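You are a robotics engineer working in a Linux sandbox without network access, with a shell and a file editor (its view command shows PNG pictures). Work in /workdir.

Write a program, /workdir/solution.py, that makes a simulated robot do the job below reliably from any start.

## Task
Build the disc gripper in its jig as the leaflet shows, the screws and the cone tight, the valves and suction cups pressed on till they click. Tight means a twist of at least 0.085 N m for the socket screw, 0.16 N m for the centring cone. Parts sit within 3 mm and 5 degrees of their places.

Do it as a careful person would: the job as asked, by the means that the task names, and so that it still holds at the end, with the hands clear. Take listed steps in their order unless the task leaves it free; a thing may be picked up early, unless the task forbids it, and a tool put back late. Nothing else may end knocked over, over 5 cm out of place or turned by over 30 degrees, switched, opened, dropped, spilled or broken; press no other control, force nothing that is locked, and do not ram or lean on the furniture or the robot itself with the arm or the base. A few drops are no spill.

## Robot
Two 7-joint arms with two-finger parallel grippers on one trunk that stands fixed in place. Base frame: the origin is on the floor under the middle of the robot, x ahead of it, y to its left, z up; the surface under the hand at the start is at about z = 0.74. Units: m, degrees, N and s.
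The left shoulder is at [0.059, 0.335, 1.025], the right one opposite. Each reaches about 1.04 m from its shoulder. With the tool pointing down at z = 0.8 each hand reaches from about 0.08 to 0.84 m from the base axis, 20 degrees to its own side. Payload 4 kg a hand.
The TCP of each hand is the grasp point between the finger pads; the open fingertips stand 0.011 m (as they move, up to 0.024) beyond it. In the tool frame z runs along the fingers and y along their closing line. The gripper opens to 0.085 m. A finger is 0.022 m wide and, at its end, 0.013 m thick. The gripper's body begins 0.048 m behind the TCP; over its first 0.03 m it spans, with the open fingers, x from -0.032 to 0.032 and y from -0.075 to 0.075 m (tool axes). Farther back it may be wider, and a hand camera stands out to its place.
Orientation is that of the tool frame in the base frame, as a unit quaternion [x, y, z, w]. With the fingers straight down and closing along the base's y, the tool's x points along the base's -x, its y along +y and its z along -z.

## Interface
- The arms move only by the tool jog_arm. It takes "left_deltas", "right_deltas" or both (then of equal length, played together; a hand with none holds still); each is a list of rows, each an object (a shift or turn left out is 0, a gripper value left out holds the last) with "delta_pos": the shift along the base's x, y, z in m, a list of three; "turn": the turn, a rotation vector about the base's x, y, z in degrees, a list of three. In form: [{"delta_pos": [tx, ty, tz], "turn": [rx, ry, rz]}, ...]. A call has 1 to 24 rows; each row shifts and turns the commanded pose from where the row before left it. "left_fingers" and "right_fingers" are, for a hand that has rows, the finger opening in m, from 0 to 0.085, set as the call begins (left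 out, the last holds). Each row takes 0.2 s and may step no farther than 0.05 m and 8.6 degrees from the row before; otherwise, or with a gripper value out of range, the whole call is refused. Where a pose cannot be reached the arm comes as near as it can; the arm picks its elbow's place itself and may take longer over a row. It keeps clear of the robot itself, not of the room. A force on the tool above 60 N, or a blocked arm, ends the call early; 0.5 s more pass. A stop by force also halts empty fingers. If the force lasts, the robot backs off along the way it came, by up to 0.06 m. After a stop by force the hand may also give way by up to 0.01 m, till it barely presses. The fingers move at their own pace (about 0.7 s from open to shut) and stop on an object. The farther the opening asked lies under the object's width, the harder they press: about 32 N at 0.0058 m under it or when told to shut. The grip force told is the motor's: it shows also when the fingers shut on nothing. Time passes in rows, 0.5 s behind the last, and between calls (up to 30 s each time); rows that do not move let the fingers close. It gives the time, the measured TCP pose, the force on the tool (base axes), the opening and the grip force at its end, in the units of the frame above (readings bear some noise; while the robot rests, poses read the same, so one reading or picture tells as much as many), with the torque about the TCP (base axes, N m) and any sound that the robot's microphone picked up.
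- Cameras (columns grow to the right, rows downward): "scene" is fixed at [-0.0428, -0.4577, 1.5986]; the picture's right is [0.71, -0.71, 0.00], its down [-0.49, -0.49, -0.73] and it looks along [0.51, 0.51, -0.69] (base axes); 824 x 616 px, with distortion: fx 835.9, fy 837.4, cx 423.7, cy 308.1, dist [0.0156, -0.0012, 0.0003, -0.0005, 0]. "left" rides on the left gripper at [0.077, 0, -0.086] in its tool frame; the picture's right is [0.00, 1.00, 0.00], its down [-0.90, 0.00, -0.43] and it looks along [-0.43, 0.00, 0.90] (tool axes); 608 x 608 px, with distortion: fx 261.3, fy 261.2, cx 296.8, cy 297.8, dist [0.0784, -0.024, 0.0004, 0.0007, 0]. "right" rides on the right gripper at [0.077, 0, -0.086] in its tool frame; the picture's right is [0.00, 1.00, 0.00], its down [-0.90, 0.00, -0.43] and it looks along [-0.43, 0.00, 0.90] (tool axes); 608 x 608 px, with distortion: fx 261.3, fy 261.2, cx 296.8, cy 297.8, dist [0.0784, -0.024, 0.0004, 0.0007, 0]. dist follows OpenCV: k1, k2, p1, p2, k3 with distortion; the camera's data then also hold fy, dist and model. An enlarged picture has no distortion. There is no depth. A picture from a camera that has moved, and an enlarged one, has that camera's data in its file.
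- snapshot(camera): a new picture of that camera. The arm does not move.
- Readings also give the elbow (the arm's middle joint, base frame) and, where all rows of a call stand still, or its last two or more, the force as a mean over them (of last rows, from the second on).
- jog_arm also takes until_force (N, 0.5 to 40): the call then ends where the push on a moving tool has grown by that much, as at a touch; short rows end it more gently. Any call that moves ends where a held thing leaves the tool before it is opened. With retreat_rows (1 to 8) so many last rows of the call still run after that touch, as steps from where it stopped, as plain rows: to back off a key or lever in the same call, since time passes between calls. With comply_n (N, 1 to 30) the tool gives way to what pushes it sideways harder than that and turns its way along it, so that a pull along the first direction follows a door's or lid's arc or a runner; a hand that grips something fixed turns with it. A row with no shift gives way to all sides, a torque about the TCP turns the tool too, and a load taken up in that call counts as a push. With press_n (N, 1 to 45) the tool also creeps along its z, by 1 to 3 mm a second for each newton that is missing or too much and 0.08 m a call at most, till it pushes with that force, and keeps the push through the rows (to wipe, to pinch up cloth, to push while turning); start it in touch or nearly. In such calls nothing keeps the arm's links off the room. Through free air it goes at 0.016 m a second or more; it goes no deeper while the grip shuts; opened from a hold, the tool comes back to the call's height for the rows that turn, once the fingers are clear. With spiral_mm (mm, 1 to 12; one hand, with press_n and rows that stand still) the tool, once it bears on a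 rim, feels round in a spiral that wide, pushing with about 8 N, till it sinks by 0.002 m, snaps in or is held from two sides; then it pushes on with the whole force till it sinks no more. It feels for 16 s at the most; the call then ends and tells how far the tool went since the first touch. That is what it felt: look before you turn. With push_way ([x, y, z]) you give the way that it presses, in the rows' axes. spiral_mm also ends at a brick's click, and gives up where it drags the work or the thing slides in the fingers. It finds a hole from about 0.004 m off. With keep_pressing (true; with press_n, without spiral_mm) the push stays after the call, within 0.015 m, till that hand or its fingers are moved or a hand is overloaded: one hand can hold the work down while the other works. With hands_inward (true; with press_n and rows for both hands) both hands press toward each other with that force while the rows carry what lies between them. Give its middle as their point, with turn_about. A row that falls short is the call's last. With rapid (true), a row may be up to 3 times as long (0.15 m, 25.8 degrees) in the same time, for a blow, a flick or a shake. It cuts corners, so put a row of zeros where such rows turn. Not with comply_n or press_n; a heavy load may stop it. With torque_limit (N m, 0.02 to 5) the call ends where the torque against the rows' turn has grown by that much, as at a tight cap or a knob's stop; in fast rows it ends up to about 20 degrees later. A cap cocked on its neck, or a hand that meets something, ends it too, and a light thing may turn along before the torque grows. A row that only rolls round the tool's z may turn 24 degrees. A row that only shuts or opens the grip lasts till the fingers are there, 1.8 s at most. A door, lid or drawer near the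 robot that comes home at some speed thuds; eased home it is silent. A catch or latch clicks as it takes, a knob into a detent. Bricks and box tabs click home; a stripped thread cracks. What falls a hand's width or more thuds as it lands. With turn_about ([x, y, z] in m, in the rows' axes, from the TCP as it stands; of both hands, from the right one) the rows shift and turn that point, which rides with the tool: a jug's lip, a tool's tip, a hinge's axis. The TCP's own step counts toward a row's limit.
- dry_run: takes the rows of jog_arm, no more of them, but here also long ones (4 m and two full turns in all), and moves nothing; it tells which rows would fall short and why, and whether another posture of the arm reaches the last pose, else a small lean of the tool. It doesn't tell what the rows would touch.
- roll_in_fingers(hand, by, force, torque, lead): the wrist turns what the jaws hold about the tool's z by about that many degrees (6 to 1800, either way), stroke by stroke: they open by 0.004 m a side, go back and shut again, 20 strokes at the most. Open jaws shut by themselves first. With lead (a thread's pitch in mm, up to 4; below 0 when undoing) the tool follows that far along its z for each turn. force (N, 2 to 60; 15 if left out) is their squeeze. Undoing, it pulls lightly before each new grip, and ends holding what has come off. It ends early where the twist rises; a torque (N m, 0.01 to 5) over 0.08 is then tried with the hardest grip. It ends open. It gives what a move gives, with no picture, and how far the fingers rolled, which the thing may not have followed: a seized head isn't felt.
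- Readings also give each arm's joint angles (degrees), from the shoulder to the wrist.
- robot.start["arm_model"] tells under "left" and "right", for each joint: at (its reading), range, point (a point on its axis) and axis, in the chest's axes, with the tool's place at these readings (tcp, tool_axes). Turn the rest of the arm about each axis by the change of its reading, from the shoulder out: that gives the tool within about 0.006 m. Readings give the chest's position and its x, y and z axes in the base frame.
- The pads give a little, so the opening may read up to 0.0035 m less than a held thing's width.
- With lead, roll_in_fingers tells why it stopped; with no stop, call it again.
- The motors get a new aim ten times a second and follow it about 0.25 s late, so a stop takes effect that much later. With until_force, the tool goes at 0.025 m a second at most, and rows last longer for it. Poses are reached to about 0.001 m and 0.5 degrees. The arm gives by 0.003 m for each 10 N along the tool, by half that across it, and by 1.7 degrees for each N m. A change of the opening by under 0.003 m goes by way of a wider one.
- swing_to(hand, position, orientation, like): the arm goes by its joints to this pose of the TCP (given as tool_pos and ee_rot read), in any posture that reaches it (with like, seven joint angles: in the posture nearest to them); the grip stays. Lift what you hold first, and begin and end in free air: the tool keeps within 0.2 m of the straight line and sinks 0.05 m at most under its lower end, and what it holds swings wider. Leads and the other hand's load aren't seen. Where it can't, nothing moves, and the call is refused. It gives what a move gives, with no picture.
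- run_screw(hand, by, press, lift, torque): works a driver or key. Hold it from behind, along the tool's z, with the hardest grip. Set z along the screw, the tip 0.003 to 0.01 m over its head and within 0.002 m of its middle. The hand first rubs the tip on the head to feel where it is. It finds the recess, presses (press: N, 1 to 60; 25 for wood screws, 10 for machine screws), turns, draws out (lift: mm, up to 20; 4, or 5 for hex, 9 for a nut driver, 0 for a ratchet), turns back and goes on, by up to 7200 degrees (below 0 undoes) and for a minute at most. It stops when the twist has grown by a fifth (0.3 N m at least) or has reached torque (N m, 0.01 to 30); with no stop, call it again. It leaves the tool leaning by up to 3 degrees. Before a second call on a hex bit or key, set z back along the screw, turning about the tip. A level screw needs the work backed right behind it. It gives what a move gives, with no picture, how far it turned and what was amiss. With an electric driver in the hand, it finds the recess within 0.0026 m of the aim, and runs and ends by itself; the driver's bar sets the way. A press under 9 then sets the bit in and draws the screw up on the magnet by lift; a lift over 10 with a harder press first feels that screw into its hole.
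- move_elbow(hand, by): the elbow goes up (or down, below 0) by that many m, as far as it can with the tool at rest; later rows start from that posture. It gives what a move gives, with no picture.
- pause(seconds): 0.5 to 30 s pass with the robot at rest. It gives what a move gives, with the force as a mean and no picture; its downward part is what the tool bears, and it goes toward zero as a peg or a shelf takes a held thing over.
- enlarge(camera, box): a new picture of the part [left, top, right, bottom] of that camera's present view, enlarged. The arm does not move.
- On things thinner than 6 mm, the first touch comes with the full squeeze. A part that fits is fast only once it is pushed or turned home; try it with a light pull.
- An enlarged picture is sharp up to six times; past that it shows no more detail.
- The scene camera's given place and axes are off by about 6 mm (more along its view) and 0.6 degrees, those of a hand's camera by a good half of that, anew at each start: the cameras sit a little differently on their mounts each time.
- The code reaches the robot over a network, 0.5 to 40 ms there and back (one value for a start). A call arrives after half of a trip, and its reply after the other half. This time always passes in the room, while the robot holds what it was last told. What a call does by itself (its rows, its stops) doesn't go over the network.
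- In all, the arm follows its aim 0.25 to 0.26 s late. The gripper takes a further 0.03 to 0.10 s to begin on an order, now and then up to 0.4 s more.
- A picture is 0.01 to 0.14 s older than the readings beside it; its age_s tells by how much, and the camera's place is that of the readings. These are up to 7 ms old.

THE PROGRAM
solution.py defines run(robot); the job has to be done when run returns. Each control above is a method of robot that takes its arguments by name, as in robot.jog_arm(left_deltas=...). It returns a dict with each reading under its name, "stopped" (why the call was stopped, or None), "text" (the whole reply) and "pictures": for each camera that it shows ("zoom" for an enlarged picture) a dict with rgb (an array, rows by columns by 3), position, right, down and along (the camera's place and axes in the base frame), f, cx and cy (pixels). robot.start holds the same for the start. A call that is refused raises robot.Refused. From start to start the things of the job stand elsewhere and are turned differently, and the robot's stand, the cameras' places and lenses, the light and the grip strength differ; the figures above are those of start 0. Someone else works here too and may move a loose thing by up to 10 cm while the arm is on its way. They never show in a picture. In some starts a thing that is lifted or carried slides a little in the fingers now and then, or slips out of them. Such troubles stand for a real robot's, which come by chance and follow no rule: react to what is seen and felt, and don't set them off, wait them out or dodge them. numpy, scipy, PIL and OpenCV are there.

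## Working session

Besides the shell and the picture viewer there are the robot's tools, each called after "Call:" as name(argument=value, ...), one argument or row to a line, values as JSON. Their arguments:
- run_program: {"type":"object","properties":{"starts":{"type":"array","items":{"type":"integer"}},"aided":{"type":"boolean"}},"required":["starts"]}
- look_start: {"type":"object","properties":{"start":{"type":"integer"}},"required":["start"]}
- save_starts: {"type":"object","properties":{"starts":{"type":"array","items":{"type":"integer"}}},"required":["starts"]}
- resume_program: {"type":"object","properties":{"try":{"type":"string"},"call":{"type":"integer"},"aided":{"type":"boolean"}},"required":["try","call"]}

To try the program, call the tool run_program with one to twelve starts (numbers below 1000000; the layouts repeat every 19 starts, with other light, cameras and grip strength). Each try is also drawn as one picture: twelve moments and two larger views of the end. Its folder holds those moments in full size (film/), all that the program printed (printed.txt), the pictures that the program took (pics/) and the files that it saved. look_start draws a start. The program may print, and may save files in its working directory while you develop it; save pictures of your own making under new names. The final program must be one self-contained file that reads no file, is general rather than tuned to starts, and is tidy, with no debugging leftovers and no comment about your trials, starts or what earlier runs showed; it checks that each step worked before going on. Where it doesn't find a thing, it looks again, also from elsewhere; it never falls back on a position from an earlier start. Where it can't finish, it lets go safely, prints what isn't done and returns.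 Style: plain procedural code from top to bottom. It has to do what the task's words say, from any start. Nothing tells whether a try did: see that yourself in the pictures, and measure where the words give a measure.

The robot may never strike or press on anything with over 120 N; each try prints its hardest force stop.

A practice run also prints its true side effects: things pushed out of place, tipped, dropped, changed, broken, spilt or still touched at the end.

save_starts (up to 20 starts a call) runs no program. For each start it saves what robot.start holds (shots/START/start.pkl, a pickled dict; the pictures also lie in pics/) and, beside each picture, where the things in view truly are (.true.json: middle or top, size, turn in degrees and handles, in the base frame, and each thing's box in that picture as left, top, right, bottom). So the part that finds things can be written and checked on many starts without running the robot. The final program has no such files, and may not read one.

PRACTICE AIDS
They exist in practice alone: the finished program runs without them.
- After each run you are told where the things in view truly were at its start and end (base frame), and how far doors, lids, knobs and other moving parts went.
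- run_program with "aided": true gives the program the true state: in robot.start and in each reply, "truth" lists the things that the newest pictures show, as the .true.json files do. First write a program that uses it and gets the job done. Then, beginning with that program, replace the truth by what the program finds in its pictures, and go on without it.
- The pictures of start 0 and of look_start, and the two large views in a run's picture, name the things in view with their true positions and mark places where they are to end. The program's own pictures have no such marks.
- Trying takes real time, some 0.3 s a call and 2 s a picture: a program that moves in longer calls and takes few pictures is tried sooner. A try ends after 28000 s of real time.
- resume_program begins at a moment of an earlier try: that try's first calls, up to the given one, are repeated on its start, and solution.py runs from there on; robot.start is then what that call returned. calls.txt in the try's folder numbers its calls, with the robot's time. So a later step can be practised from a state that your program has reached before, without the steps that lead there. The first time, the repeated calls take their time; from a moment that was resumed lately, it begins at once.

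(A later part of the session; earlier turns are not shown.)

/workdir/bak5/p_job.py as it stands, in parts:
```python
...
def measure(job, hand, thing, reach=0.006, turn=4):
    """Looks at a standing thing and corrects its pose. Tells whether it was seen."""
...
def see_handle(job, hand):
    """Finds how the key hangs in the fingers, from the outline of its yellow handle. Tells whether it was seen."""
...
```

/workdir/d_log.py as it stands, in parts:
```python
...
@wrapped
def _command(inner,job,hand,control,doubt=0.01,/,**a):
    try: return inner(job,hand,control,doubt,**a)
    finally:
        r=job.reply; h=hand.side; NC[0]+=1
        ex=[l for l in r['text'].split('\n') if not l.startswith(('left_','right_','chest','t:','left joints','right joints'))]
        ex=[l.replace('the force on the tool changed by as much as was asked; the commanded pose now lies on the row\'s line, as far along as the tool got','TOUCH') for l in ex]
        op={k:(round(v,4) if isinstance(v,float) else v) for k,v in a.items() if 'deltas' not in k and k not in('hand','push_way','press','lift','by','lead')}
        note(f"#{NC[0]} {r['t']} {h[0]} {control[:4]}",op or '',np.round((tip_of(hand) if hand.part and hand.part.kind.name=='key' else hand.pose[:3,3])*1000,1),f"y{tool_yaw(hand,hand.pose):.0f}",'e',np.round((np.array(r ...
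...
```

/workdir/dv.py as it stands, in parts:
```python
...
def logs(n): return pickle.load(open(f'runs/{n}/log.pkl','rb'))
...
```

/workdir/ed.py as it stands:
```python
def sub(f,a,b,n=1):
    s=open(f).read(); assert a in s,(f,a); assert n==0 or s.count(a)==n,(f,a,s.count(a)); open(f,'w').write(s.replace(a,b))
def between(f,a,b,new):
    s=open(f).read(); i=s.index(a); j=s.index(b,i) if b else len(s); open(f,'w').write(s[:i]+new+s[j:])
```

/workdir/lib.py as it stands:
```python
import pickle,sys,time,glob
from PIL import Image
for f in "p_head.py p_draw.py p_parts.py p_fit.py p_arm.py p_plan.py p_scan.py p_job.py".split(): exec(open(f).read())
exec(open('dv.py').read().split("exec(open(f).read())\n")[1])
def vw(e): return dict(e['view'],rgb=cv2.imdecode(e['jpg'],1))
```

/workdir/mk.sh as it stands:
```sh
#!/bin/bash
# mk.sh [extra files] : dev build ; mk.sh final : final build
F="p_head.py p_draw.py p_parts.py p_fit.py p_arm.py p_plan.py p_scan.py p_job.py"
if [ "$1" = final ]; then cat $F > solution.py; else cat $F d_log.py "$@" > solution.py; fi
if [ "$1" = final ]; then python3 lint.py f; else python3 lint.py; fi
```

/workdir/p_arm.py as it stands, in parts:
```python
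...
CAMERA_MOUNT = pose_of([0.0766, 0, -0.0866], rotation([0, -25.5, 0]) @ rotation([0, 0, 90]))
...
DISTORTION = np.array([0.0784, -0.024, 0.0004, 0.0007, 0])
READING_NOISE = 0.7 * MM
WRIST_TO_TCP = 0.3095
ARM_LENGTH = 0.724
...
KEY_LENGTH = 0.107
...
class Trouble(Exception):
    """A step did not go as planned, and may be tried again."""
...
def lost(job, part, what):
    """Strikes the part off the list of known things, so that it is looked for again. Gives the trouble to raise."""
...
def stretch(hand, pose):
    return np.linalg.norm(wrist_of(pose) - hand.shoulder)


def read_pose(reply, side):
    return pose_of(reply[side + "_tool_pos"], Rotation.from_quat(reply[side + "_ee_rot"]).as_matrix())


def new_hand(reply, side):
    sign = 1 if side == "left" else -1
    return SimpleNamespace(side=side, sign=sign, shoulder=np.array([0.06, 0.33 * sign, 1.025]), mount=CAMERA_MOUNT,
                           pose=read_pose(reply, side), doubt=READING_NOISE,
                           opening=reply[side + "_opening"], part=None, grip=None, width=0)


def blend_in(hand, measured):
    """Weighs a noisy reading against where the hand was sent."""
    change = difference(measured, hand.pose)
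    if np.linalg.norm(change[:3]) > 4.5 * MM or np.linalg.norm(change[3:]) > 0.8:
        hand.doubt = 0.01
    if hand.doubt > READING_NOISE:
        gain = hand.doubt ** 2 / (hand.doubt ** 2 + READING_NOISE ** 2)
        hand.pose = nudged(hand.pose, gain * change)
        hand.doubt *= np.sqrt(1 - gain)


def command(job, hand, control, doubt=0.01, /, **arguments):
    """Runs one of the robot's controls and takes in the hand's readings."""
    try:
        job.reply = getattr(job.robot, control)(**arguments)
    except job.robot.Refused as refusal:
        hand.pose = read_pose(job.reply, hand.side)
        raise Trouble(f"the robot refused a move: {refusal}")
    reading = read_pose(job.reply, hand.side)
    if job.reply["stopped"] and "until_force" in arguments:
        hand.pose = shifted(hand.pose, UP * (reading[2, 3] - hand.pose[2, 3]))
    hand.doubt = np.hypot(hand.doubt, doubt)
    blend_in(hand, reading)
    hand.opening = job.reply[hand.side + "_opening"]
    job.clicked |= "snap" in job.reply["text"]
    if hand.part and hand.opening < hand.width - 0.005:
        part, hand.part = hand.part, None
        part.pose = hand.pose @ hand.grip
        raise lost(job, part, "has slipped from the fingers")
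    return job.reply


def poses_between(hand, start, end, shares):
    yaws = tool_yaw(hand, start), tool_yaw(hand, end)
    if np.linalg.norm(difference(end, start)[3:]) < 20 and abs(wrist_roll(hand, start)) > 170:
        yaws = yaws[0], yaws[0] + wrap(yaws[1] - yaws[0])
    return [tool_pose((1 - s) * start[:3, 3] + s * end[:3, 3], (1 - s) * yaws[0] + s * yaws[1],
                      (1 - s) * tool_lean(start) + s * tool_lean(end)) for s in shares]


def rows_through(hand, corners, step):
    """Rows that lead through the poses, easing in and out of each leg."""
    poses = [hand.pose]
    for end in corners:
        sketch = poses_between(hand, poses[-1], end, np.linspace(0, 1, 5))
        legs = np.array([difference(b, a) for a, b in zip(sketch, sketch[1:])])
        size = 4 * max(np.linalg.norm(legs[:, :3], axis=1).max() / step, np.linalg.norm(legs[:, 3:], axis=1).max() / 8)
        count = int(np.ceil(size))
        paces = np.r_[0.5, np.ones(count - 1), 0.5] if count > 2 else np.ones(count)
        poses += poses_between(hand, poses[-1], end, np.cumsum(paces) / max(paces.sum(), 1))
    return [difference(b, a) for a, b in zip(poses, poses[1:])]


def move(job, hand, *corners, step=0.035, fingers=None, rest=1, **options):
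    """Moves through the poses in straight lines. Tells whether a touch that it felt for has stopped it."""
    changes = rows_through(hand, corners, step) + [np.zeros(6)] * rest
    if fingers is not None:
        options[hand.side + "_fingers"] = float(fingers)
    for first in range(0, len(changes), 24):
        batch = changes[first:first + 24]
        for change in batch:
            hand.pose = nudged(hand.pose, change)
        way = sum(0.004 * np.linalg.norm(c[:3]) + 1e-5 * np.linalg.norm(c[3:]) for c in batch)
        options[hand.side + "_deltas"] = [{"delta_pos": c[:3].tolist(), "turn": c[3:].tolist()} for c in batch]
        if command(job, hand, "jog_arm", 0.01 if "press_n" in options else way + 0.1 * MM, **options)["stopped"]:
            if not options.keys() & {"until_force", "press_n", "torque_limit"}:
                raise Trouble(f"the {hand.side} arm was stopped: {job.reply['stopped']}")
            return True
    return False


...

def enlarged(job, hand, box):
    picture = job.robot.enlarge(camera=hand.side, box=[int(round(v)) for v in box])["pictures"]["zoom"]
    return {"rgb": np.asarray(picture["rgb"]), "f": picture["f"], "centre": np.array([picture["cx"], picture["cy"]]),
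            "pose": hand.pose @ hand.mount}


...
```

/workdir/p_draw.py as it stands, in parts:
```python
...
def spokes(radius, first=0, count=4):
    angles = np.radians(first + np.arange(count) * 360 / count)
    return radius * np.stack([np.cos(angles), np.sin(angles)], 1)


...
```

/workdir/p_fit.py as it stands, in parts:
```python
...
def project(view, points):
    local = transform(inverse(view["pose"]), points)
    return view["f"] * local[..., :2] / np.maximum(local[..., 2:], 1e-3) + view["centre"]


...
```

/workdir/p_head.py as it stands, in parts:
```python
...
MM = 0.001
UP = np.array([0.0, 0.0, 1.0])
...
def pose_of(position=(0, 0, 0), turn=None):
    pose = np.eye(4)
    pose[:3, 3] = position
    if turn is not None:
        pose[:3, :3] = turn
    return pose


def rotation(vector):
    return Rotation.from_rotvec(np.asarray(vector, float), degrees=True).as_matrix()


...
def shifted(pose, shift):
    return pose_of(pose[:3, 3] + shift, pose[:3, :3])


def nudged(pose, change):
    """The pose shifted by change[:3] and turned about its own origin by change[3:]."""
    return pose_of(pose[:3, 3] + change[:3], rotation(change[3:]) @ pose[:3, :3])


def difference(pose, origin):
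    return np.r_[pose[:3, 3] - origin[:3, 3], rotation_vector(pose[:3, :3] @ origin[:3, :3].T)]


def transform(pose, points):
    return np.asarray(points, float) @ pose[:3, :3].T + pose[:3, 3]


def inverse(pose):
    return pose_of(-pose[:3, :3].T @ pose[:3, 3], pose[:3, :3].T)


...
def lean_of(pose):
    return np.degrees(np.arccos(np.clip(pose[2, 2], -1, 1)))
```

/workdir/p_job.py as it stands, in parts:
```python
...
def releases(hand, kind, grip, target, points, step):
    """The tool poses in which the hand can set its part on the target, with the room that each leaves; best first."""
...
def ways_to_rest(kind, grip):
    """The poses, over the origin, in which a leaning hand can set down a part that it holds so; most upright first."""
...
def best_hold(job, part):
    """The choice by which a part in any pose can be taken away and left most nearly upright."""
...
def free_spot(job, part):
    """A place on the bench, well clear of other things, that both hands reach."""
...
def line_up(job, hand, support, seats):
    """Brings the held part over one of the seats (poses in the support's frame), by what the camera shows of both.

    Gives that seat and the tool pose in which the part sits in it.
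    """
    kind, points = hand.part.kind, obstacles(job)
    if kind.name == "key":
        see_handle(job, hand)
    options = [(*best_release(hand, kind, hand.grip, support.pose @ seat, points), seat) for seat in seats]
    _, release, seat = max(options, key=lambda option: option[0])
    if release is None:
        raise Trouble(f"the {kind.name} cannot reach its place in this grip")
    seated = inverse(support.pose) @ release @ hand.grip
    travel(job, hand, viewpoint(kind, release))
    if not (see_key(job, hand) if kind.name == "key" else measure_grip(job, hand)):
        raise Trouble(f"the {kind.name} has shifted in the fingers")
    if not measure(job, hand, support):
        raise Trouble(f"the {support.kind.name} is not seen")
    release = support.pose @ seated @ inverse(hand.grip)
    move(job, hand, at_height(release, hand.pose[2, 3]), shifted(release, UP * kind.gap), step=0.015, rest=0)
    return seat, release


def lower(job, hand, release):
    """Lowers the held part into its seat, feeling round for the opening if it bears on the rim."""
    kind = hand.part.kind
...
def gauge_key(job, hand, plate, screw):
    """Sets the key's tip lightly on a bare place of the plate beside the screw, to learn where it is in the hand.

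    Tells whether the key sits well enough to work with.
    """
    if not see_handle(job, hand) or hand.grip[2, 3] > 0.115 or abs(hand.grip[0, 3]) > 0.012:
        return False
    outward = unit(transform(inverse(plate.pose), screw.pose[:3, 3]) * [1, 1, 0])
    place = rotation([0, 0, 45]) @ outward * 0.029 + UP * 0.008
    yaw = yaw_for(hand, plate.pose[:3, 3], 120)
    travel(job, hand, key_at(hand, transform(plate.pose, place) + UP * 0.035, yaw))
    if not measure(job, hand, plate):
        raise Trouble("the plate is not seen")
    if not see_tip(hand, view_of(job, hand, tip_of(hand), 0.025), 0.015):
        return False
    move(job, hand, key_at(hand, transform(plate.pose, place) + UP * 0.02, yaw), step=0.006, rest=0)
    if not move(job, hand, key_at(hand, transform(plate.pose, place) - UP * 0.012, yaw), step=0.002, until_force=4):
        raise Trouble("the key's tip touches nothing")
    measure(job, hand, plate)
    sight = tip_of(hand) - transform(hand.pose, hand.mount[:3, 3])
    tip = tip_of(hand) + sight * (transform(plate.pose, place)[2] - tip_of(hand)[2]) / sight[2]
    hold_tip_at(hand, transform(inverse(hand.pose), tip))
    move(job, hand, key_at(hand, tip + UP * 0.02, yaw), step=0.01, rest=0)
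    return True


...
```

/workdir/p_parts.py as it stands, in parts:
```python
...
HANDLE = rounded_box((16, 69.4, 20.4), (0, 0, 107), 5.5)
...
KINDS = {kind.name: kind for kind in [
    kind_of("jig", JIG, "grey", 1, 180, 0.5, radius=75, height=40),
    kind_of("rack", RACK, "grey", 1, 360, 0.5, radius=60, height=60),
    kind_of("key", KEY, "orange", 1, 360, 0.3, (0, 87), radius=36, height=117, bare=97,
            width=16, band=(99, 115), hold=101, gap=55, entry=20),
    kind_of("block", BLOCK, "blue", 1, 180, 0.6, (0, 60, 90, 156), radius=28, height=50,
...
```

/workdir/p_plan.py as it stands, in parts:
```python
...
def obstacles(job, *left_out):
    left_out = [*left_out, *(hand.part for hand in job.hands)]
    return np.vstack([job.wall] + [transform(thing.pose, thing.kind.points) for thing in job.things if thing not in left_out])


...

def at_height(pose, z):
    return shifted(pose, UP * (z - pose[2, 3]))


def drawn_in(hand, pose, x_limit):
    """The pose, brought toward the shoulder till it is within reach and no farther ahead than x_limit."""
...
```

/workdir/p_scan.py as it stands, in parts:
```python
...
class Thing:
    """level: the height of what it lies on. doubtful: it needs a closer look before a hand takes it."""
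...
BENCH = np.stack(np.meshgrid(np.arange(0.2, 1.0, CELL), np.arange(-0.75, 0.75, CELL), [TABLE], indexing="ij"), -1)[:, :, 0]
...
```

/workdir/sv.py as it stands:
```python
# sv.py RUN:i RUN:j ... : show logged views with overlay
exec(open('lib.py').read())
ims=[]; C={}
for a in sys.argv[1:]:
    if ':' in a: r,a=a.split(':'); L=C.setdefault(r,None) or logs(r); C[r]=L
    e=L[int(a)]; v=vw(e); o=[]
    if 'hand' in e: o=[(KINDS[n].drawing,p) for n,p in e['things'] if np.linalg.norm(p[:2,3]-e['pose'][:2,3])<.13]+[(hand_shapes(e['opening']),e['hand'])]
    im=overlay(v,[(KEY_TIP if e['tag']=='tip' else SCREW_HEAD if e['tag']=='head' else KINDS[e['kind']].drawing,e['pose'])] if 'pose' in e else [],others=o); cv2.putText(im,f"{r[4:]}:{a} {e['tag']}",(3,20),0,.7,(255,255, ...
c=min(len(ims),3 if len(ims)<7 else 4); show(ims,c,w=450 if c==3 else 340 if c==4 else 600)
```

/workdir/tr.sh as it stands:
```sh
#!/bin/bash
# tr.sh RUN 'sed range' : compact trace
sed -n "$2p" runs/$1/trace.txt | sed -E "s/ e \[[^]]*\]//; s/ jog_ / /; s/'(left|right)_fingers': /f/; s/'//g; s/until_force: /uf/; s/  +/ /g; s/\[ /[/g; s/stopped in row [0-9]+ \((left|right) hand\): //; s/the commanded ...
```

```bash
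cd /workdir && cat > e1.py <<'EOF'
from ed import *
sub('p_arm.py','READING_NOISE = 0.7 * MM\n','')
between('p_arm.py','def new_hand','def poses_between','''def new_hand(reply, side):
    """pose: where the hand was sent. readings: how many readings that belief rests on."""
    sign = 1 if side == "left" else -1
    return SimpleNamespace(side=side, sign=sign, shoulder=np.array([0.06, 0.33 * sign, 1.025]), mount=CAMERA_MOUNT,
                           pose=read_pose(reply, side), readings=0,
                           opening=reply[side + "_opening"], part=None, grip=None, width=0)


def blend_in(hand, reading):
    """Weighs a noisy reading against where the hand was sent."""
    change = difference(reading, hand.pose)
    far_off = np.linalg.norm(change[:3]) > 4.5 * MM or np.linalg.norm(change[3:]) > 1.5
    hand.readings = 1 if far_off else hand.readings + 1
    hand.pose = nudged(hand.pose, change / np.repeat([hand.readings, min(hand.readings, 2)], 3))


def command(job, hand, control, moves=True, /, **arguments):
    """Runs one of the robot's controls and takes in the hand's readings."""
    try:
        reply = job.reply = getattr(job.robot, control)(**arguments)
    except job.robot.Refused as refusal:
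        hand.pose, hand.readings = read_pose(job.reply, hand.side), 0
        raise Trouble(f"the robot refused a move: {refusal}")
    reading = read_pose(reply, hand.side)
    if "until_force" in arguments and "row's line" in reply["text"]:
        hand.pose, hand.readings = at_height(hand.pose, reading[2, 3]), 1
    elif reply["stopped"] or control != "jog_arm" or "press_n" in arguments or "out of reach" in reply["text"]:
        hand.pose, hand.readings = reading, 0
    elif moves and np.linalg.norm(reply[hand.side + "_force"]) < 3:
        blend_in(hand, reading)
    hand.opening = reply[hand.side + "_opening"]
    job.clicked |= "snap" in reply["text"]
    if hand.part and (hand.opening < hand.width - 0.005 or "left the tool" in reply["text"]):
        part, hand.part = hand.part, None
        part.pose = hand.pose @ hand.grip
        raise lost(job, part, "has slipped from the fingers")
    return reply


''')
sub('p_arm.py','''    """Rows that lead through the poses, easing in and out of each leg."""''','''    """Rows that lead through the poses, easing in and out of each leg, rounded as the robot rounds them."""''')
sub('p_arm.py','''    return [difference(b, a) for a, b in zip(poses, poses[1:])]


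def move''','''    rows, reached = [], hand.pose
    for pose in poses[1:]:
        change = difference(pose, reached)
        rows.append(np.r_[change[:3].round(4), change[3:].round(1)])
        reached = nudged(reached, rows[-1])
    return rows


def move''')
sub('p_arm.py','''        way = sum(0.004 * np.linalg.norm(c[:3]) + 1e-5 * np.linalg.norm(c[3:]) for c in batch)
''','')
sub('p_arm.py','''"jog_arm", 0.01 if "press_n" in options else way + 0.1 * MM, **options)''','''"jog_arm", np.any(batch), **options)''')
sub('p_arm.py','''def enlarged(job, hand, box):
''','''def enlarged(job, hand, box):
    """What a picture shows is measured from the hand's pose, so later readings may hardly change that pose."""
    hand.readings = max(hand.readings, 20)
''')
sub('p_plan.py','''def at_height(pose, z):
    return shifted(pose, UP * (z - pose[2, 3]))


''','')
sub('p_head.py','''def nudged(''','''def at_height(pose, z):
    return shifted(pose, UP * (z - pose[2, 3]))


def nudged(''')
sub('p_job.py','''    if not measure(job, hand, support):
        raise Trouble(f"the {support.kind.name} is not seen")
    release = support.pose @ seated @ inverse(hand.grip)
    move(job, hand, at_height(release, hand.pose[2, 3]), shifted(release, UP * kind.gap), step=0.015, rest=0)
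    return seat, release
''','''    if not measure(job, hand, support):
        raise Trouble(f"the {support.kind.name} is not seen")
    release = support.pose @ seated @ inverse(hand.grip)
    move(job, hand, at_height(release, hand.pose[2, 3]), shifted(release, UP * kind.gap), step=0.015)
    if support.kind.name == "plate" and measure(job, hand, support, strict=True):
        release = support.pose @ seated @ inverse(hand.grip)
        move(job, hand, shifted(release, UP * kind.gap), rest=0)
    return seat, release
''')
sub('p_job.py','''    if not see_handle(job, hand) or hand.grip[2, 3] > 0.115 or''','''    see_handle(job, hand)
    if hand.grip[2, 3] > 0.115 or''')
sub('d_log.py','doubt=0.01,/,**a):\n    try: return inner(job,hand,control,doubt,**a)','moves=True,/,**a):\n    try: return inner(job,hand,control,moves,**a)')
EOF
python3 e1.py && ./mk.sh && cat > /tmp/t.py <<'EOF'
exec(open('lib.py').read())
E=[(r,i,e) for r in sorted(glob.glob('runs/02[5-8]*')+glob.glob('runs/030*')) if glob.glob(r+'/log.pkl') for i,e in enumerate(logs(r[5:])) if e['tag']=='handle']
pickle.dump(E,open('/tmp/handles.pkl','wb')); print(len(E))
def fit(view,side,th,gr):
    red, green, blue = np.moveaxis(cv2.GaussianBlur(view["rgb"].astype(np.float32), (0, 0), 1.5), -1, 0)
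    yellow = (green - blue > th * (red + green + blue + 30)) & (green > gr * red) & (green < red)
    labels, _ = ndimage.label(ndimage.binary_opening(yellow, iterations=3))
    pixels = np.argwhere((labels > 0) & (np.bincount(labels.ravel())[labels] > 2500))[:, ::-1]
    if not len(pixels): return 99,np.zeros(3)
    ways = spokes(1.0, 0, 36).T
    outline = (pixels @ ways).max(0)
    def grip_of(x, z, swivel):
        turn = rotation([0, swivel, 0]) @ np.array([[0, side, 0], [side, 0, 0], [0, 0, -1]])
        return pose_of([x * MM, 0, z * MM], turn) @ pose_of(-UP * KEY_LENGTH)
    def misfit(values):
        drawn = project(view, transform(grip_of(*values), HANDLE["hull"] * MM))
        return np.r_[(drawn @ ways).max(0) - outline, values / [2, 30, 10]]
    f = least_squares(misfit, np.zeros(3), loss="soft_l1")
    return np.median(np.abs(f.fun)),grip_of(*f.x)[:3,3]*1e3
R={}
for k in [(.125,.5),(.125,.62),(.125,.68),(.15,.62),(.175,.62),(.2,.62)]:
    R[k]=[fit(vw(e),1,*k) for r,i,e in E]; m=np.array([a[0] for a in R[k]]); print(k,(m>4).sum(),np.percentile(m,[50,90]))
M=np.array([[a[0] for a in R[k]] for k in R]); P=np.array([[a[1] for a in R[k]] for k in R])
for j in np.flatnonzero((M>4).any(0))[:40]: print(E[j][0][5:],E[j][1],M[:,j].round(1),P[:,j,2].round(0))
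EOF
python3 /tmp/t.py
```

```text
build ok
110
(0.125, 0.5) 7 [0.57 1.16]
(0.125, 0.62) 7 [0.57 1.09]
(0.125, 0.68) 20 [1.18 5.45]
(0.15, 0.62) 0 [0.55 0.95]
(0.175, 0.62) 1 [0.8  1.58]
(0.2, 0.62) 1 [1.39 1.94]
028_start58 29 [0.7 0.6 5.3 0.5 0.6 1.9] [100. 100. 119. 102. 103. 108.]
028_start58 62 [ 1.1  1.1 14.7  0.9  1.5  1.3] [108. 108.  96. 109. 112. 115.]
028_start58 63 [ 0.7  0.7 15.   1.   1.6  1.3] [108. 108.  96. 109. 113. 115.]
028_start58 69 [0.7 0.7 5.  0.4 0.4 1.3] [101. 101. 125. 102. 104. 106.]
028_start58 113 [0.5 0.3 4.2 0.4 0.4 1.7] [100. 100. 120. 102. 104. 109.]
028_start61 60 [0.8 0.7 0.8 1.3 4.3 4.7] [108. 108. 108. 110. 109. 113.]
028_start62 29 [0.5 0.5 4.3 0.6 1.9 2.2] [100. 100. 118. 102. 106. 107.]
028_start62 72 [6.6 6.6 6.6 0.5 0.5 0.5] [ 90.  90.  90. 101. 101. 103.]
028_start62 73 [0.4 0.4 4.6 0.5 0.8 1.6] [100. 100. 115. 101. 103. 106.]
030_start58 37 [0.8 0.8 5.2 0.6 0.7 1.9] [100. 100. 115. 102. 103. 101.]
030_start58 54 [0.7 0.7 9.2 0.7 1.4 1.6] [104. 104.  70. 106. 108. 111.]
030_start58 68 [ 8.2  8.2 13.3  1.1  1.7  1.4] [ 83.  83.  77. 104. 106. 107.]
030_start58 69 [ 7.7  7.7 12.6  1.3  1.5  2. ] [ 82.  82.  78. 104. 106. 108.]
030_start58 90 [ 0.4  0.4 10.5  0.8  1.5  1.9] [109. 109.  97. 111. 113. 116.]
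030_start59 58 [13.8 13.8 13.9  0.6  0.6  0.7] [ 45.  45.  45. 104. 105. 107.]
030_start59 59 [14.  14.  14.4  0.6  0.6  0.7] [ 45.  45.  45. 104. 105. 107.]
030_start60 63 [0.4 0.4 4.  0.4 1.  1.7] [102. 102. 120. 104. 106. 108.]
030_start62 35 [0.6 0.6 4.  0.6 0.9 1.8] [100. 100. 117. 102. 103. 106.]
030_start62 57 [13.4 13.4 13.4  0.9  0.9  1.8] [ 50.  50.  50. 104. 105. 109.]
030_start62 58 [13.4 13.4 13.4  0.8  0.9  1.8] [ 50.  50.  50. 103. 105. 109.]
030_start63 32 [0.5 0.5 5.3 0.6 1.9 2. ] [102. 102. 125. 103. 106. 106.]
```

```bash
cd /workdir && cat > e1.py <<'EOF'
from ed import *
between('p_scan.py','''    red, green, blue = np.moveaxis(cv2.GaussianBlur(view["rgb"].astype(np.float32), (0, 0), 1.5), -1, 0)''','# ---------------------------------------------------------------- finding the things on the bench','''    red, green, blue = np.moveaxis(cv2.GaussianBlur(view["rgb"].astype(np.float32), (0, 0), 1.5), -1, 0)
    ways, side = spokes(1.0, 0, 36).T, np.sign(hand.grip[0, 1])

    def grip_of(x, z, swivel):
        turn = rotation([0, swivel, 0]) @ np.array([[0, side, 0], [side, 0, 0], [0, 0, -1]])
        return pose_of([x * MM, 0, z * MM], turn) @ pose_of(-UP * KEY_LENGTH)

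    def misfit(values, outline):
        drawn = project(view, transform(grip_of(*values), HANDLE["hull"] * MM))
        return np.r_[(drawn @ ways).max(0) - outline, values / [2, 30, 10]]

    for vivid in (0.125, 0.15, 0.18):
        yellow = (green - blue > vivid * (red + green + blue + 30)) & (green > 0.6 * red) & (green < red)
        labels, _ = ndimage.label(ndimage.binary_opening(yellow, iterations=3))
        pixels = np.argwhere((labels > 0) & (np.bincount(labels.ravel())[labels] > 2500))[:, ::-1]
        if len(pixels):
            fit = least_squares(misfit, np.zeros(3), loss="soft_l1", args=[(pixels @ ways).max(0)])
            if np.median(np.abs(fit.fun)) < 2.5:
                hand.grip = grip_of(*fit.x)
                return True
    return False


''')
EOF
python3 e1.py && ./mk.sh; n=$(grep -n "TROUBLE the plate has" runs/030_start57/trace.txt | head -1 | cut -d: -f1); W=170 ./tr.sh 030_start57 "$((n-7)),$((n+48))" | grep -v '^#.* r \[328'; python3 sv.py 030_start57:29 31 33 39 48
```

```text
build ok
#67 164.9 l [603.2 334.7 805.3] y25 F [-0.4, -1.3, 0.3] o 0.081 0.1 
#68 167.3 l {uf6} [602.9 334.7 759.8] y25 F [-0.7, 0.8, 0.3] o 0.081 0.1 
#69 169.0 l {f0.0} [602.9 334.7 759.8] y25 F [-0.7, 0.1, -0.1] o 0.0677 24.5 
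#70 170.9 l [602.9 334.7 804.8] y25 F [0.1, 0.3, -1.8] o 0.0677 24.9 
#71 175.5 l [509.4 20.2 879.6] y-0 F [0.6, -0.8, -1.9] o 0.0677 24.2 
 grip plate 27 [-0.1 -0.1 -0.2 -0.2 -0.6 0.1] [-0.1 -0.1 19.3] 0.87 
 measure block 28 [1.3 0.8 -1.1 -0.1 -0.2 0. ] [469.8 20.8 765.2] 0.95 
!! TROUBLE the plate has slipped from the fingers
#74 183.1 l [478.9 20.7 879.9] y-0 F [0.5, -0.2, -0.2] o 0.0 8.9 [the held thing left the tool; ]
#75 185.0 l [478.9 20.6 925.7] y-0 F [-0.5, 0.5, 0.1] o 0.0 20.2 
#76 190.5 l [410.7 22. 1095.7] y180 F [0.4, 0.0, 1.1] o 0.0 20.0 
#77 191.2 l [410.7 22. 1095.7] y180 F [-0.3, 0.5, -0.5] o 0.0 20.4 
 anyhow plate 29 [446.4 -83.5 768.5] tilt 3 head -102 lv 0.74 area 18532 16.0
 scan 30 16.6 + [(plate, 447, -82, 746, 3)] - [] cut 0
== plate (left, 21.2, 21.2, 3) 0.0
#80 212.0 l {f0.081} [446.9 -82.8 810.1] y77 F [0.2, -0.1, 0.1] o 0.0809 0.0 
 anyhow plate 31 [447.3 -84. 767.1] tilt 4 head -105 lv 0.74 area 9747 17.6
== plate (left, 21.1, 21.1, 4) 0.1
#82 231.5 l {f0.081} [447.1 -84.4 809.2] y77 F [-0.9, 0.3, -0.1] o 0.0809 0.2 
 measure plate 32 [-0.8 -0.8 1.1 0. 0.1 -0. ] [446.9 -83.3 745.3] 0.92 
#84 237.0 l [446.9 -83.3 809.8] y77 F [-0.4, 0.1, 0.0] o 0.0809 0.1 
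#85 239.3 l {uf6} [446.9 -83.3 764.8] y77 F [1.0, 0.6, 0.7] o 0.0809 0.1 
#86 241.0 l {f0.0} [446.9 -83.3 764.8] y77 F [-0.2, -0.2, 0.2] o 0.0683 24.3 
!! TROUBLE the plate has slipped from the fingers
#87 243.2 l [446.9 -83.3 809.8] y77 F [0.9, -1.5, 0.3] o 0.0 20.6 [the held thing left the tool; ]
#88 245.1 l [446.7 -83.7 854.3] y77 F [-0.3, -0.5, -0.2] o 0.0 20.1 
#89 249.2 l [326.8 470.2 980.7] y75 F [0.2, 1.4, 0.2] o 0.0 20.3 
#90 253.3 r [376.6 -82.1 1094.9] y-180 F [-0.2, 0.8, 0.2] o 0.0296 0.0 
 anyhow plate 33 [445.8 -84.4 767.7] tilt 3 head -98 lv 0.74 area 20289 16.5
 scan 34 17.1 + [(plate, 446, -83, 745, 3)] - [] cut 1
== plate (left, 22.0, 22.0, 3) 0.1
#93 274.8 r [329.4 -471.9 979.5] y-75 F [0.1, -0.2, -1.0] o 0.0296 0.0 
#94 279.2 l {f0.081} [449.2 -85.4 809.9] y77 F [-0.1, -0.9, -0.2] o 0.0812 0.1 
 anyhow plate 35 [446.2 -85.2 767.9] tilt 4 head -105 lv 0.74 area 9660 18.5
== plate (right, 22.6, 22.6, 4) 0.1
#96 302.3 l [330.7 468.7 977.6] y75 F [-0.2, 0.2, 0.6] o 0.0812 0.1 
#97 306.0 r {f0.081} [446.2 -81.8 810.5] y-103 F [0.9, -0.2, 0.8] o 0.0814 0.1 
 measure plate 36 [-0.6 0.2 0.3 -0.4 0.1 0. ] [446. -83.5 745.3] 0.85 
#99 310.5 r [446. -83.5 809.8] y-103 F [0.0, -0.3, -1.3] o 0.0814 0.0 
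#100 312.8 r {uf6} [446.8 -83.2 765.4] y-103 F [-1.4, -0.1, -0.6] o 0.0814 0.0 
#101 315.2 r {f0.0} [449.1 -83.1 774.6] y-103 F [1.7, -0.3, 14.7] o 0.0382 24.0 
#102 317.9 r {f0.081} [448.9 -83.3 774.6] y-103 F [-0.1, -0.4, -0.6] o 0.0812 0.0 
!! TROUBLE the plate is not between the fingers
#103 319.9 r [447.2 -84.4 809.4] y-104 F [0.3, -0.4, 0.0] o 0.0812 0.1 
#104 323.3 r [375.1 -85.2 1095.1] y-180 F [-0.1, -0.1, -0.1] o 0.0812 0.1 
 anyhow plate 37 [435. -81.2 767.7] tilt 3 head -99 lv 0.74 area 19019 14.0
 scan 38 14.5 + [(plate, 435, -80, 745, 3)] - [] cut 1
== plate (left, 21.5, 21.5, 3) 0.1
#107 342.1 r [329.1 -470.8 978.8] y-75 F [0.4, -0.8, -0.5] o 0.0812 0.0 
#108 346.6 l {f0.081} [431.3 -80. 811.6] y76 F [0.3, -1.7, -0.6] o 0.0812 0.1 
 anyhow plate 39 [435.1 -82. 767.7] tilt 4 head -103 lv 0.74 area 9824 17.3
== plate (right, 22.1, 22.1, 4) 0.0
#110 368.3 l [332.8 471.4 980.6] y75 F [0.6, -0.8, 0.1] o 0.0812 0.0 
#111 371.9 r {f0.081} [436.2 -79.1 811.8] y-104 F [0.3, -0.9, 0.5] o 0.0812 0.1 
 measure plate 40 [1.3 0.8 0.8 -0.2 0.1 -0. ] [436.7 -79.7 745.5] 0.86 
#113 377.0 r [436.7 -79.7 810. ] y-104 F [0.1, -0.5, 0.8] o 0.0812 0.0 
```

View /tmp/a.png

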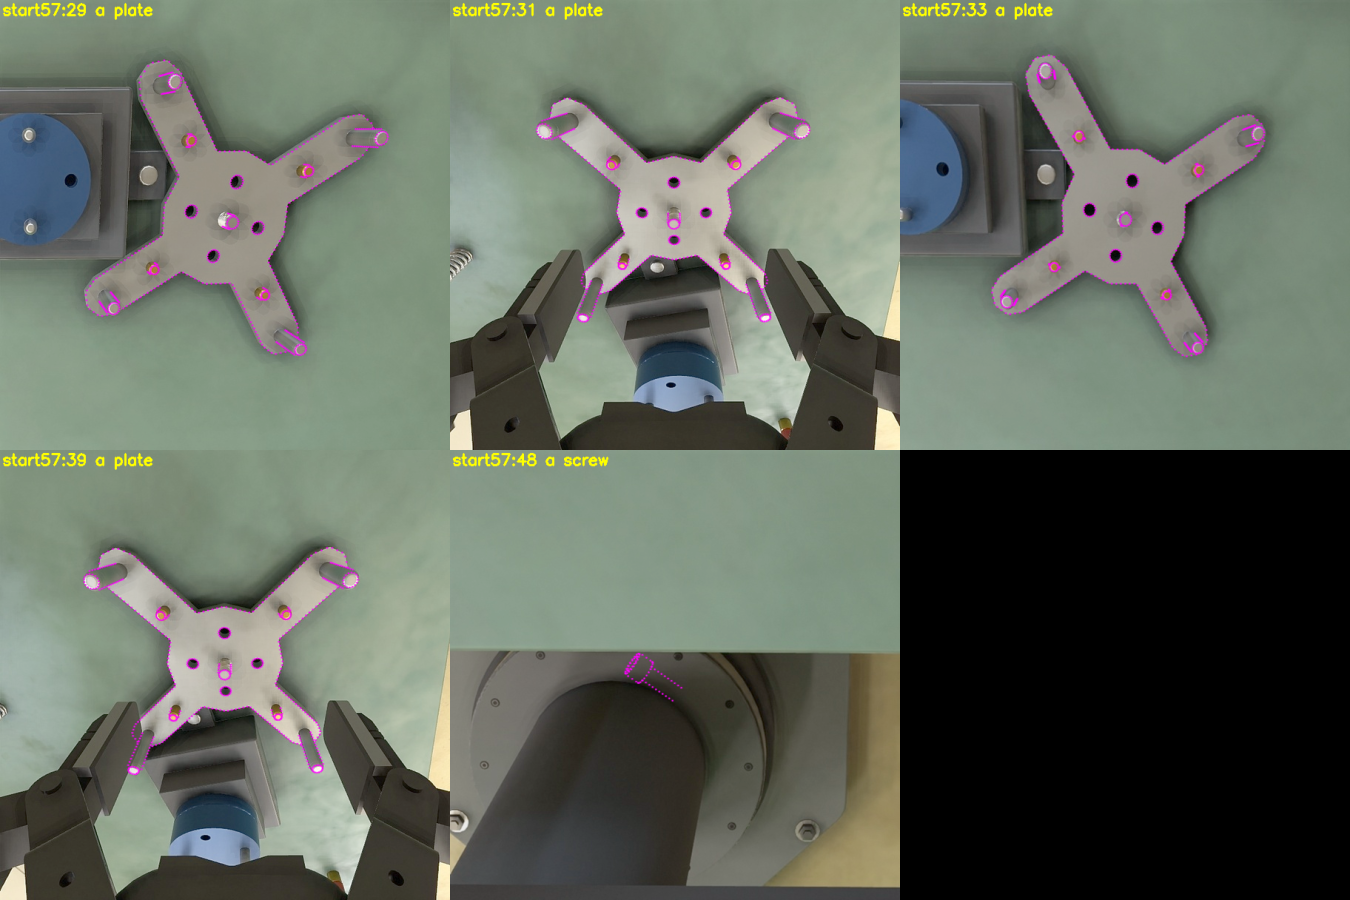

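```bash
cd /workdir && cat >> lib.py <<'EOF'
def job_at(L,i):
    e=L[i]; g=[x for x in L if x['tag']=='ground'][0]
    hs=[SimpleNamespace(side=s,sign=n,shoulder=np.array([.06,.33*n,1.025]),mount=CAMERA_MOUNT,pose=p,opening=o,part=None,grip=None,width=0) for (s,n),(p,o) in zip((('left',1),('right',-1)),e['hands'])]
    j=SimpleNamespace(things=[Thing(KINDS[n],p,mounted=m) for n,p,m in e['things']],hands=hs,wall=g['wall'],ground=np.unpackbits(g['ground']).reshape(BENCH.shape[:2])>0,mishaps=0,dice=np.random.default_rng(0))
    return j
EOF
cat > /tmp/t.py <<'EOF'
exec(open('lib.py').read())
L=logs('030_start61'); job=job_at(L,98); part=Thing(KINDS['valve'],L[98]['pose']); job.things.append(part)
c=best_hold(job,part); h=c.hand; h.part=part; h.grip=inverse(c.grasp)@part.pose
spot=free_spot(job,part); print(spot[:3,3]); W=ways_to_rest(part.kind,h.grip); print([round(lean_of(w)) for w in W])
print([(round(r*1e3),round(180-lean_of(p)),round(stretch(h,p),2)) for r,p in releases(h,part.kind,h.grip@inverse(W[0]),spot,obstacles(job),15)])
EOF
python3 /tmp/t.py; n=$(grep -n "anyhow valve 98" runs/030_start61/trace.txt | head -1 | cut -d: -f1); W=150 ./tr.sh 030_start61 "$((n)),$((n+72))" | grep -v -E '^#.* [lr] \[3(2|3)[0-9]\.?[0-9]* -?4[67]|^==|uf6|\{f0.02'
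```

```text
[ 0.42 -0.05  0.74]
[0, 89, 55]
[(-15, 55, np.float64(0.32)), (-29, 55, np.float64(0.38)), (-35, 55, np.float64(0.65)), (-35, 55, np.float64(0.45)), (-38, 55, np.float64(0.59)), (-38, 55, np.float64(0.52))]
 anyhow valve 98 [503.4 248.2 746.4] tilt 90 head -41 lv 0.74 area 497 1.6
=h valve 90 (left, 6.1, -35, left, 0, w, np.float64(15.1)) 0.4
#364 1026.1 l [534.1 221.5 803.6] y139 F [0.4, -0.4, 0.5] o 0.028 0.2 
#366 1030.3 l {uf3} [514.6 238.5 765.1] y139 F [0.6, -0.2, 0.6] o 0.028 0.1 [TOUCH]
#367 1031.0 l [514.6 238.5 766.3] y139 F [0.1, 0.0, 0.6] o 0.028 0.0 
#368 1032.8 l {f0.0} [514.6 238.5 766.3] y139 F [-1.6, 0.5, 0.1] o 0.014 20.7 
#369 1034.7 l [532.3 223.1 803.9] y139 F [0.3, 0.0, 0.0] o 0.014 20.5 
=h valve 89 (left, 48.3, -35, left, 0, w, np.float64(15.1)) 0.6
#370 1042.0 l [414.4 -31.2 900.8] y11 F [-0.4, -0.1, -0.5] o 0.014 21.1 
#371 1044.5 l [402.8 -52.8 794.6] y-0 F [-0.4, 0.2, -0.3] o 0.014 20.6 
#372 1048.4 l {uf4} [403. -52.5 766.7] y0 F [-0.5, -0.4, -0.4] o 0.014 21.0 [TOUCH]
#374 1051.9 l [377.9 -52.5 804. ] y0 F [-0.8, -0.2, 0.4] o 0.023 0.1 
 anyhow valve 99 [415.8 -51.6 746.9] tilt 90 head 180 lv 0.74 area 546 3.2
=h valve 90 (left, 49.5, -35, left, 0, w, np.float64(15.1)) 0.4
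 anyhow valve 100 [416. -52.2 746.9] tilt 90 head 180 lv 0.74 area 531 3.2
=h valve 90 (right, 12.3, 0, left, 90, w, np.float64(15.1)) 0.5
#380 1071.2 r [410.5 -52.1 809.9] y-0 F [-0.6, -0.1, 0.6] o 0.0286 0.0 
#382 1075.6 r {uf3} [410.5 -52.1 763.5] y-0 F [-0.9, -0.9, 1.0] o 0.0286 0.4 [TOUCH]
#383 1076.4 r [410.5 -52.1 765. ] y-0 F [1.7, 0.4, -1.2] o 0.0286 0.1 
#384 1078.1 r {f0.0} [410.5 -52.1 765. ] y-0 F [-0.7, -0.1, 0.3] o 0.0143 21.2 
#385 1080.1 r [410.5 -52.1 810. ] y-0 F [0.0, -0.8, -0.1] o 0.0143 20.6 
=h valve 90 (right, 18.7, -35, left, 0, w, np.float64(15.1)) 0.5
#386 1086.2 r [417.1 -55.4 825.5] y-179 F [0.2, -0.3, -0.2] o 0.0143 20.5 
#387 1089.5 r [419.5 -58.7 790.7] y-255 F [-0.2, -1.1, -0.4] o 0.0143 21.5 
#388 1093.4 r {uf4} [418.9 -57.8 765.9] y-255 F [-0.1, -1.2, 0.5] o 0.0143 21.0 [TOUCH]
#390 1096.9 r [419.7 -57.2 809.9] y-255 F [1.3, -0.9, 0.2] o 0.0231 0.0 
 anyhow valve 101 [417.2 -51.6 747.6] tilt 90 head -75 lv 0.74 area 663 3.3
=h valve 90 (right, 19.4, -35, left, 0, w, np.float64(15.1)) 0.5
 anyhow valve 102 [417.2 -50.6 746.8] tilt 90 head -75 lv 0.74 area 491 2.6
=h valve 90 (right, 19.6, -35, left, 0, w, np.float64(15.1)) 0.5
#395 1110.2 r [427.1 -88.6 803.7] y-255 F [-0.6, -0.3, 0.3] o 0.0278 0.0 
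#397 1114.5 r {uf3} [420.6 -63.7 765.1] y-255 F [0.9, -0.2, 0.5] o 0.0278 0.2 [TOUCH]
#398 1115.2 r [420.6 -63.7 766.5] y-255 F [-0.1, 0.4, 0.1] o 0.0278 0.1 
#399 1117.1 r {f0.0} [419.7 -63.6 766.8] y-255 F [-0.2, 1.2, -0.1] o 0.0141 20.7 
!! TROUBLE the valve has slipped from the fingers
#400 1119.1 r [425.6 -86.4 804.4] y-255 F [-0.5, -0.9, -0.4] o 0.0001 17.0 
#401 1119.9 r [425.3 -87.3 807.2] y-256 F [-0.2, 0.4, 0.7] o 0.0001 16.9 [the held thing left the tool; ]
!! TROUBLE the right arm was stopped: the held thing left the tool; 
#402 1121.8 r [432. -111.3 843.6] y-256 F [0.4, 0.0, 0.0] o 0.0001 16.8 
#403 1125.1 r [348.5 -61.9 1093.7] y-180 F [-0.9, 0.7, 0.7] o 0.0001 16.4 
 anyhow valve 103 [436.5 -128.4 747.3] tilt 91 head 90 lv 0.74 area 697 0.8
 scan 104 1.5 + [(valve, 437, -140, 747, 91)] - [] cut 0
=h valve 91 (left, 2.6, 0, left, 90, w, np.float64(15.1)) 0.3
 anyhow valve 105 [437. -130.7 747.2] tilt 90 head 90 lv 0.74 area 275 1.5
=h valve 90 None 0.2
=h spring 0 None 1.8
 anyhow spring 106 [475.4 -101. 751. ] tilt 0 head 0 lv 0.74 area 350 2.3
=h valve 90 None 0.2
```

```bash
cd /workdir && ls && wc -l p_*.py && cat mk.sh && cat p_head.py
```

```text
ba.py
bak5
bak6
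build.py
d_log.py
d_truth.py
devlib.py
dv.py
e0.py
e1.py
e2.py
e3.py
e4.py
ed.py
ee.py
gs.py
kl.py
lib.py
lint.py
mk.sh
ml.py
mont.py
old_job.py
p_arm.py
p_draw.py
p_fit.py
p_head.py
p_job.py
p_parts.py
p_plan.py
p_scan.py
pics
rep.py
runs
shots
solution.py
st.py
start0
sv.py
t1.py
t10.py
t2.py
t3.py
t4.py
t5.py
t6.py
t7.py
t8.py
t9.py
tr.sh
vt.py
x_drift.py
x_key.py
x_lean.py
x_slide.py
x_state.py
x_survey.py
  205 p_arm.py
   75 p_draw.py
  221 p_fit.py
   81 p_head.py
  641 p_job.py
   69 p_parts.py
  144 p_plan.py
  378 p_scan.py
 1814 total
#!/bin/bash
# mk.sh [extra files] : dev build ; mk.sh final : final build
F="p_head.py p_draw.py p_parts.py p_fit.py p_arm.py p_plan.py p_scan.py p_job.py"
if [ "$1" = final ]; then cat $F > solution.py; else cat $F d_log.py "$@" > solution.py; fi
if [ "$1" = final ]; then python3 lint.py f; else python3 lint.py; fi
"""Builds the disc gripper in its jig with two arms and their hand cameras.

Lengths are in metres and angles in degrees, except in the part drawings, which are in millimetres.
A pose is a 4 x 4 matrix in the base frame.
"""
from dataclasses import dataclass
from itertools import product
from types import SimpleNamespace

import cv2
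import numpy as np
from scipy import ndimage
from scipy.optimize import least_squares
from scipy.spatial.transform import Rotation

MM = 0.001
UP = np.array([0.0, 0.0, 1.0])


# ---------------------------------------------------------------- poses

def pose_of(position=(0, 0, 0), turn=None):
    pose = np.eye(4)
    pose[:3, 3] = position
    if turn is not None:
        pose[:3, :3] = turn
    return pose


def rotation(vector):
    return Rotation.from_rotvec(np.asarray(vector, float), degrees=True).as_matrix()


def rotation_vector(turn):
    return Rotation.from_matrix(turn).as_rotvec(degrees=True)


def upright(position, yaw=0.0):
    return pose_of(position, rotation([0, 0, yaw]))


def shifted(pose, shift):
    return pose_of(pose[:3, 3] + shift, pose[:3, :3])


def at_height(pose, z):
    return shifted(pose, UP * (z - pose[2, 3]))


def nudged(pose, change):
    """The pose shifted by change[:3] and turned about its own origin by change[3:]."""
    return pose_of(pose[:3, 3] + change[:3], rotation(change[3:]) @ pose[:3, :3])


def difference(pose, origin):
    return np.r_[pose[:3, 3] - origin[:3, 3], rotation_vector(pose[:3, :3] @ origin[:3, :3].T)]


def transform(pose, points):
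    return np.asarray(points, float) @ pose[:3, :3].T + pose[:3, 3]


def inverse(pose):
    return pose_of(-pose[:3, :3].T @ pose[:3, 3], pose[:3, :3].T)


def unit(vectors):
    return vectors / (np.linalg.norm(vectors, axis=-1, keepdims=True) + 1e-12)


def wrap(angle, period=360.0):
    return (angle + period / 2) % period - period / 2


def yaw_of(pose):
    return np.degrees(np.arctan2(-pose[0, 1], pose[1, 1]))


def lean_of(pose):
    return np.degrees(np.arccos(np.clip(pose[2, 2], -1, 1)))
```

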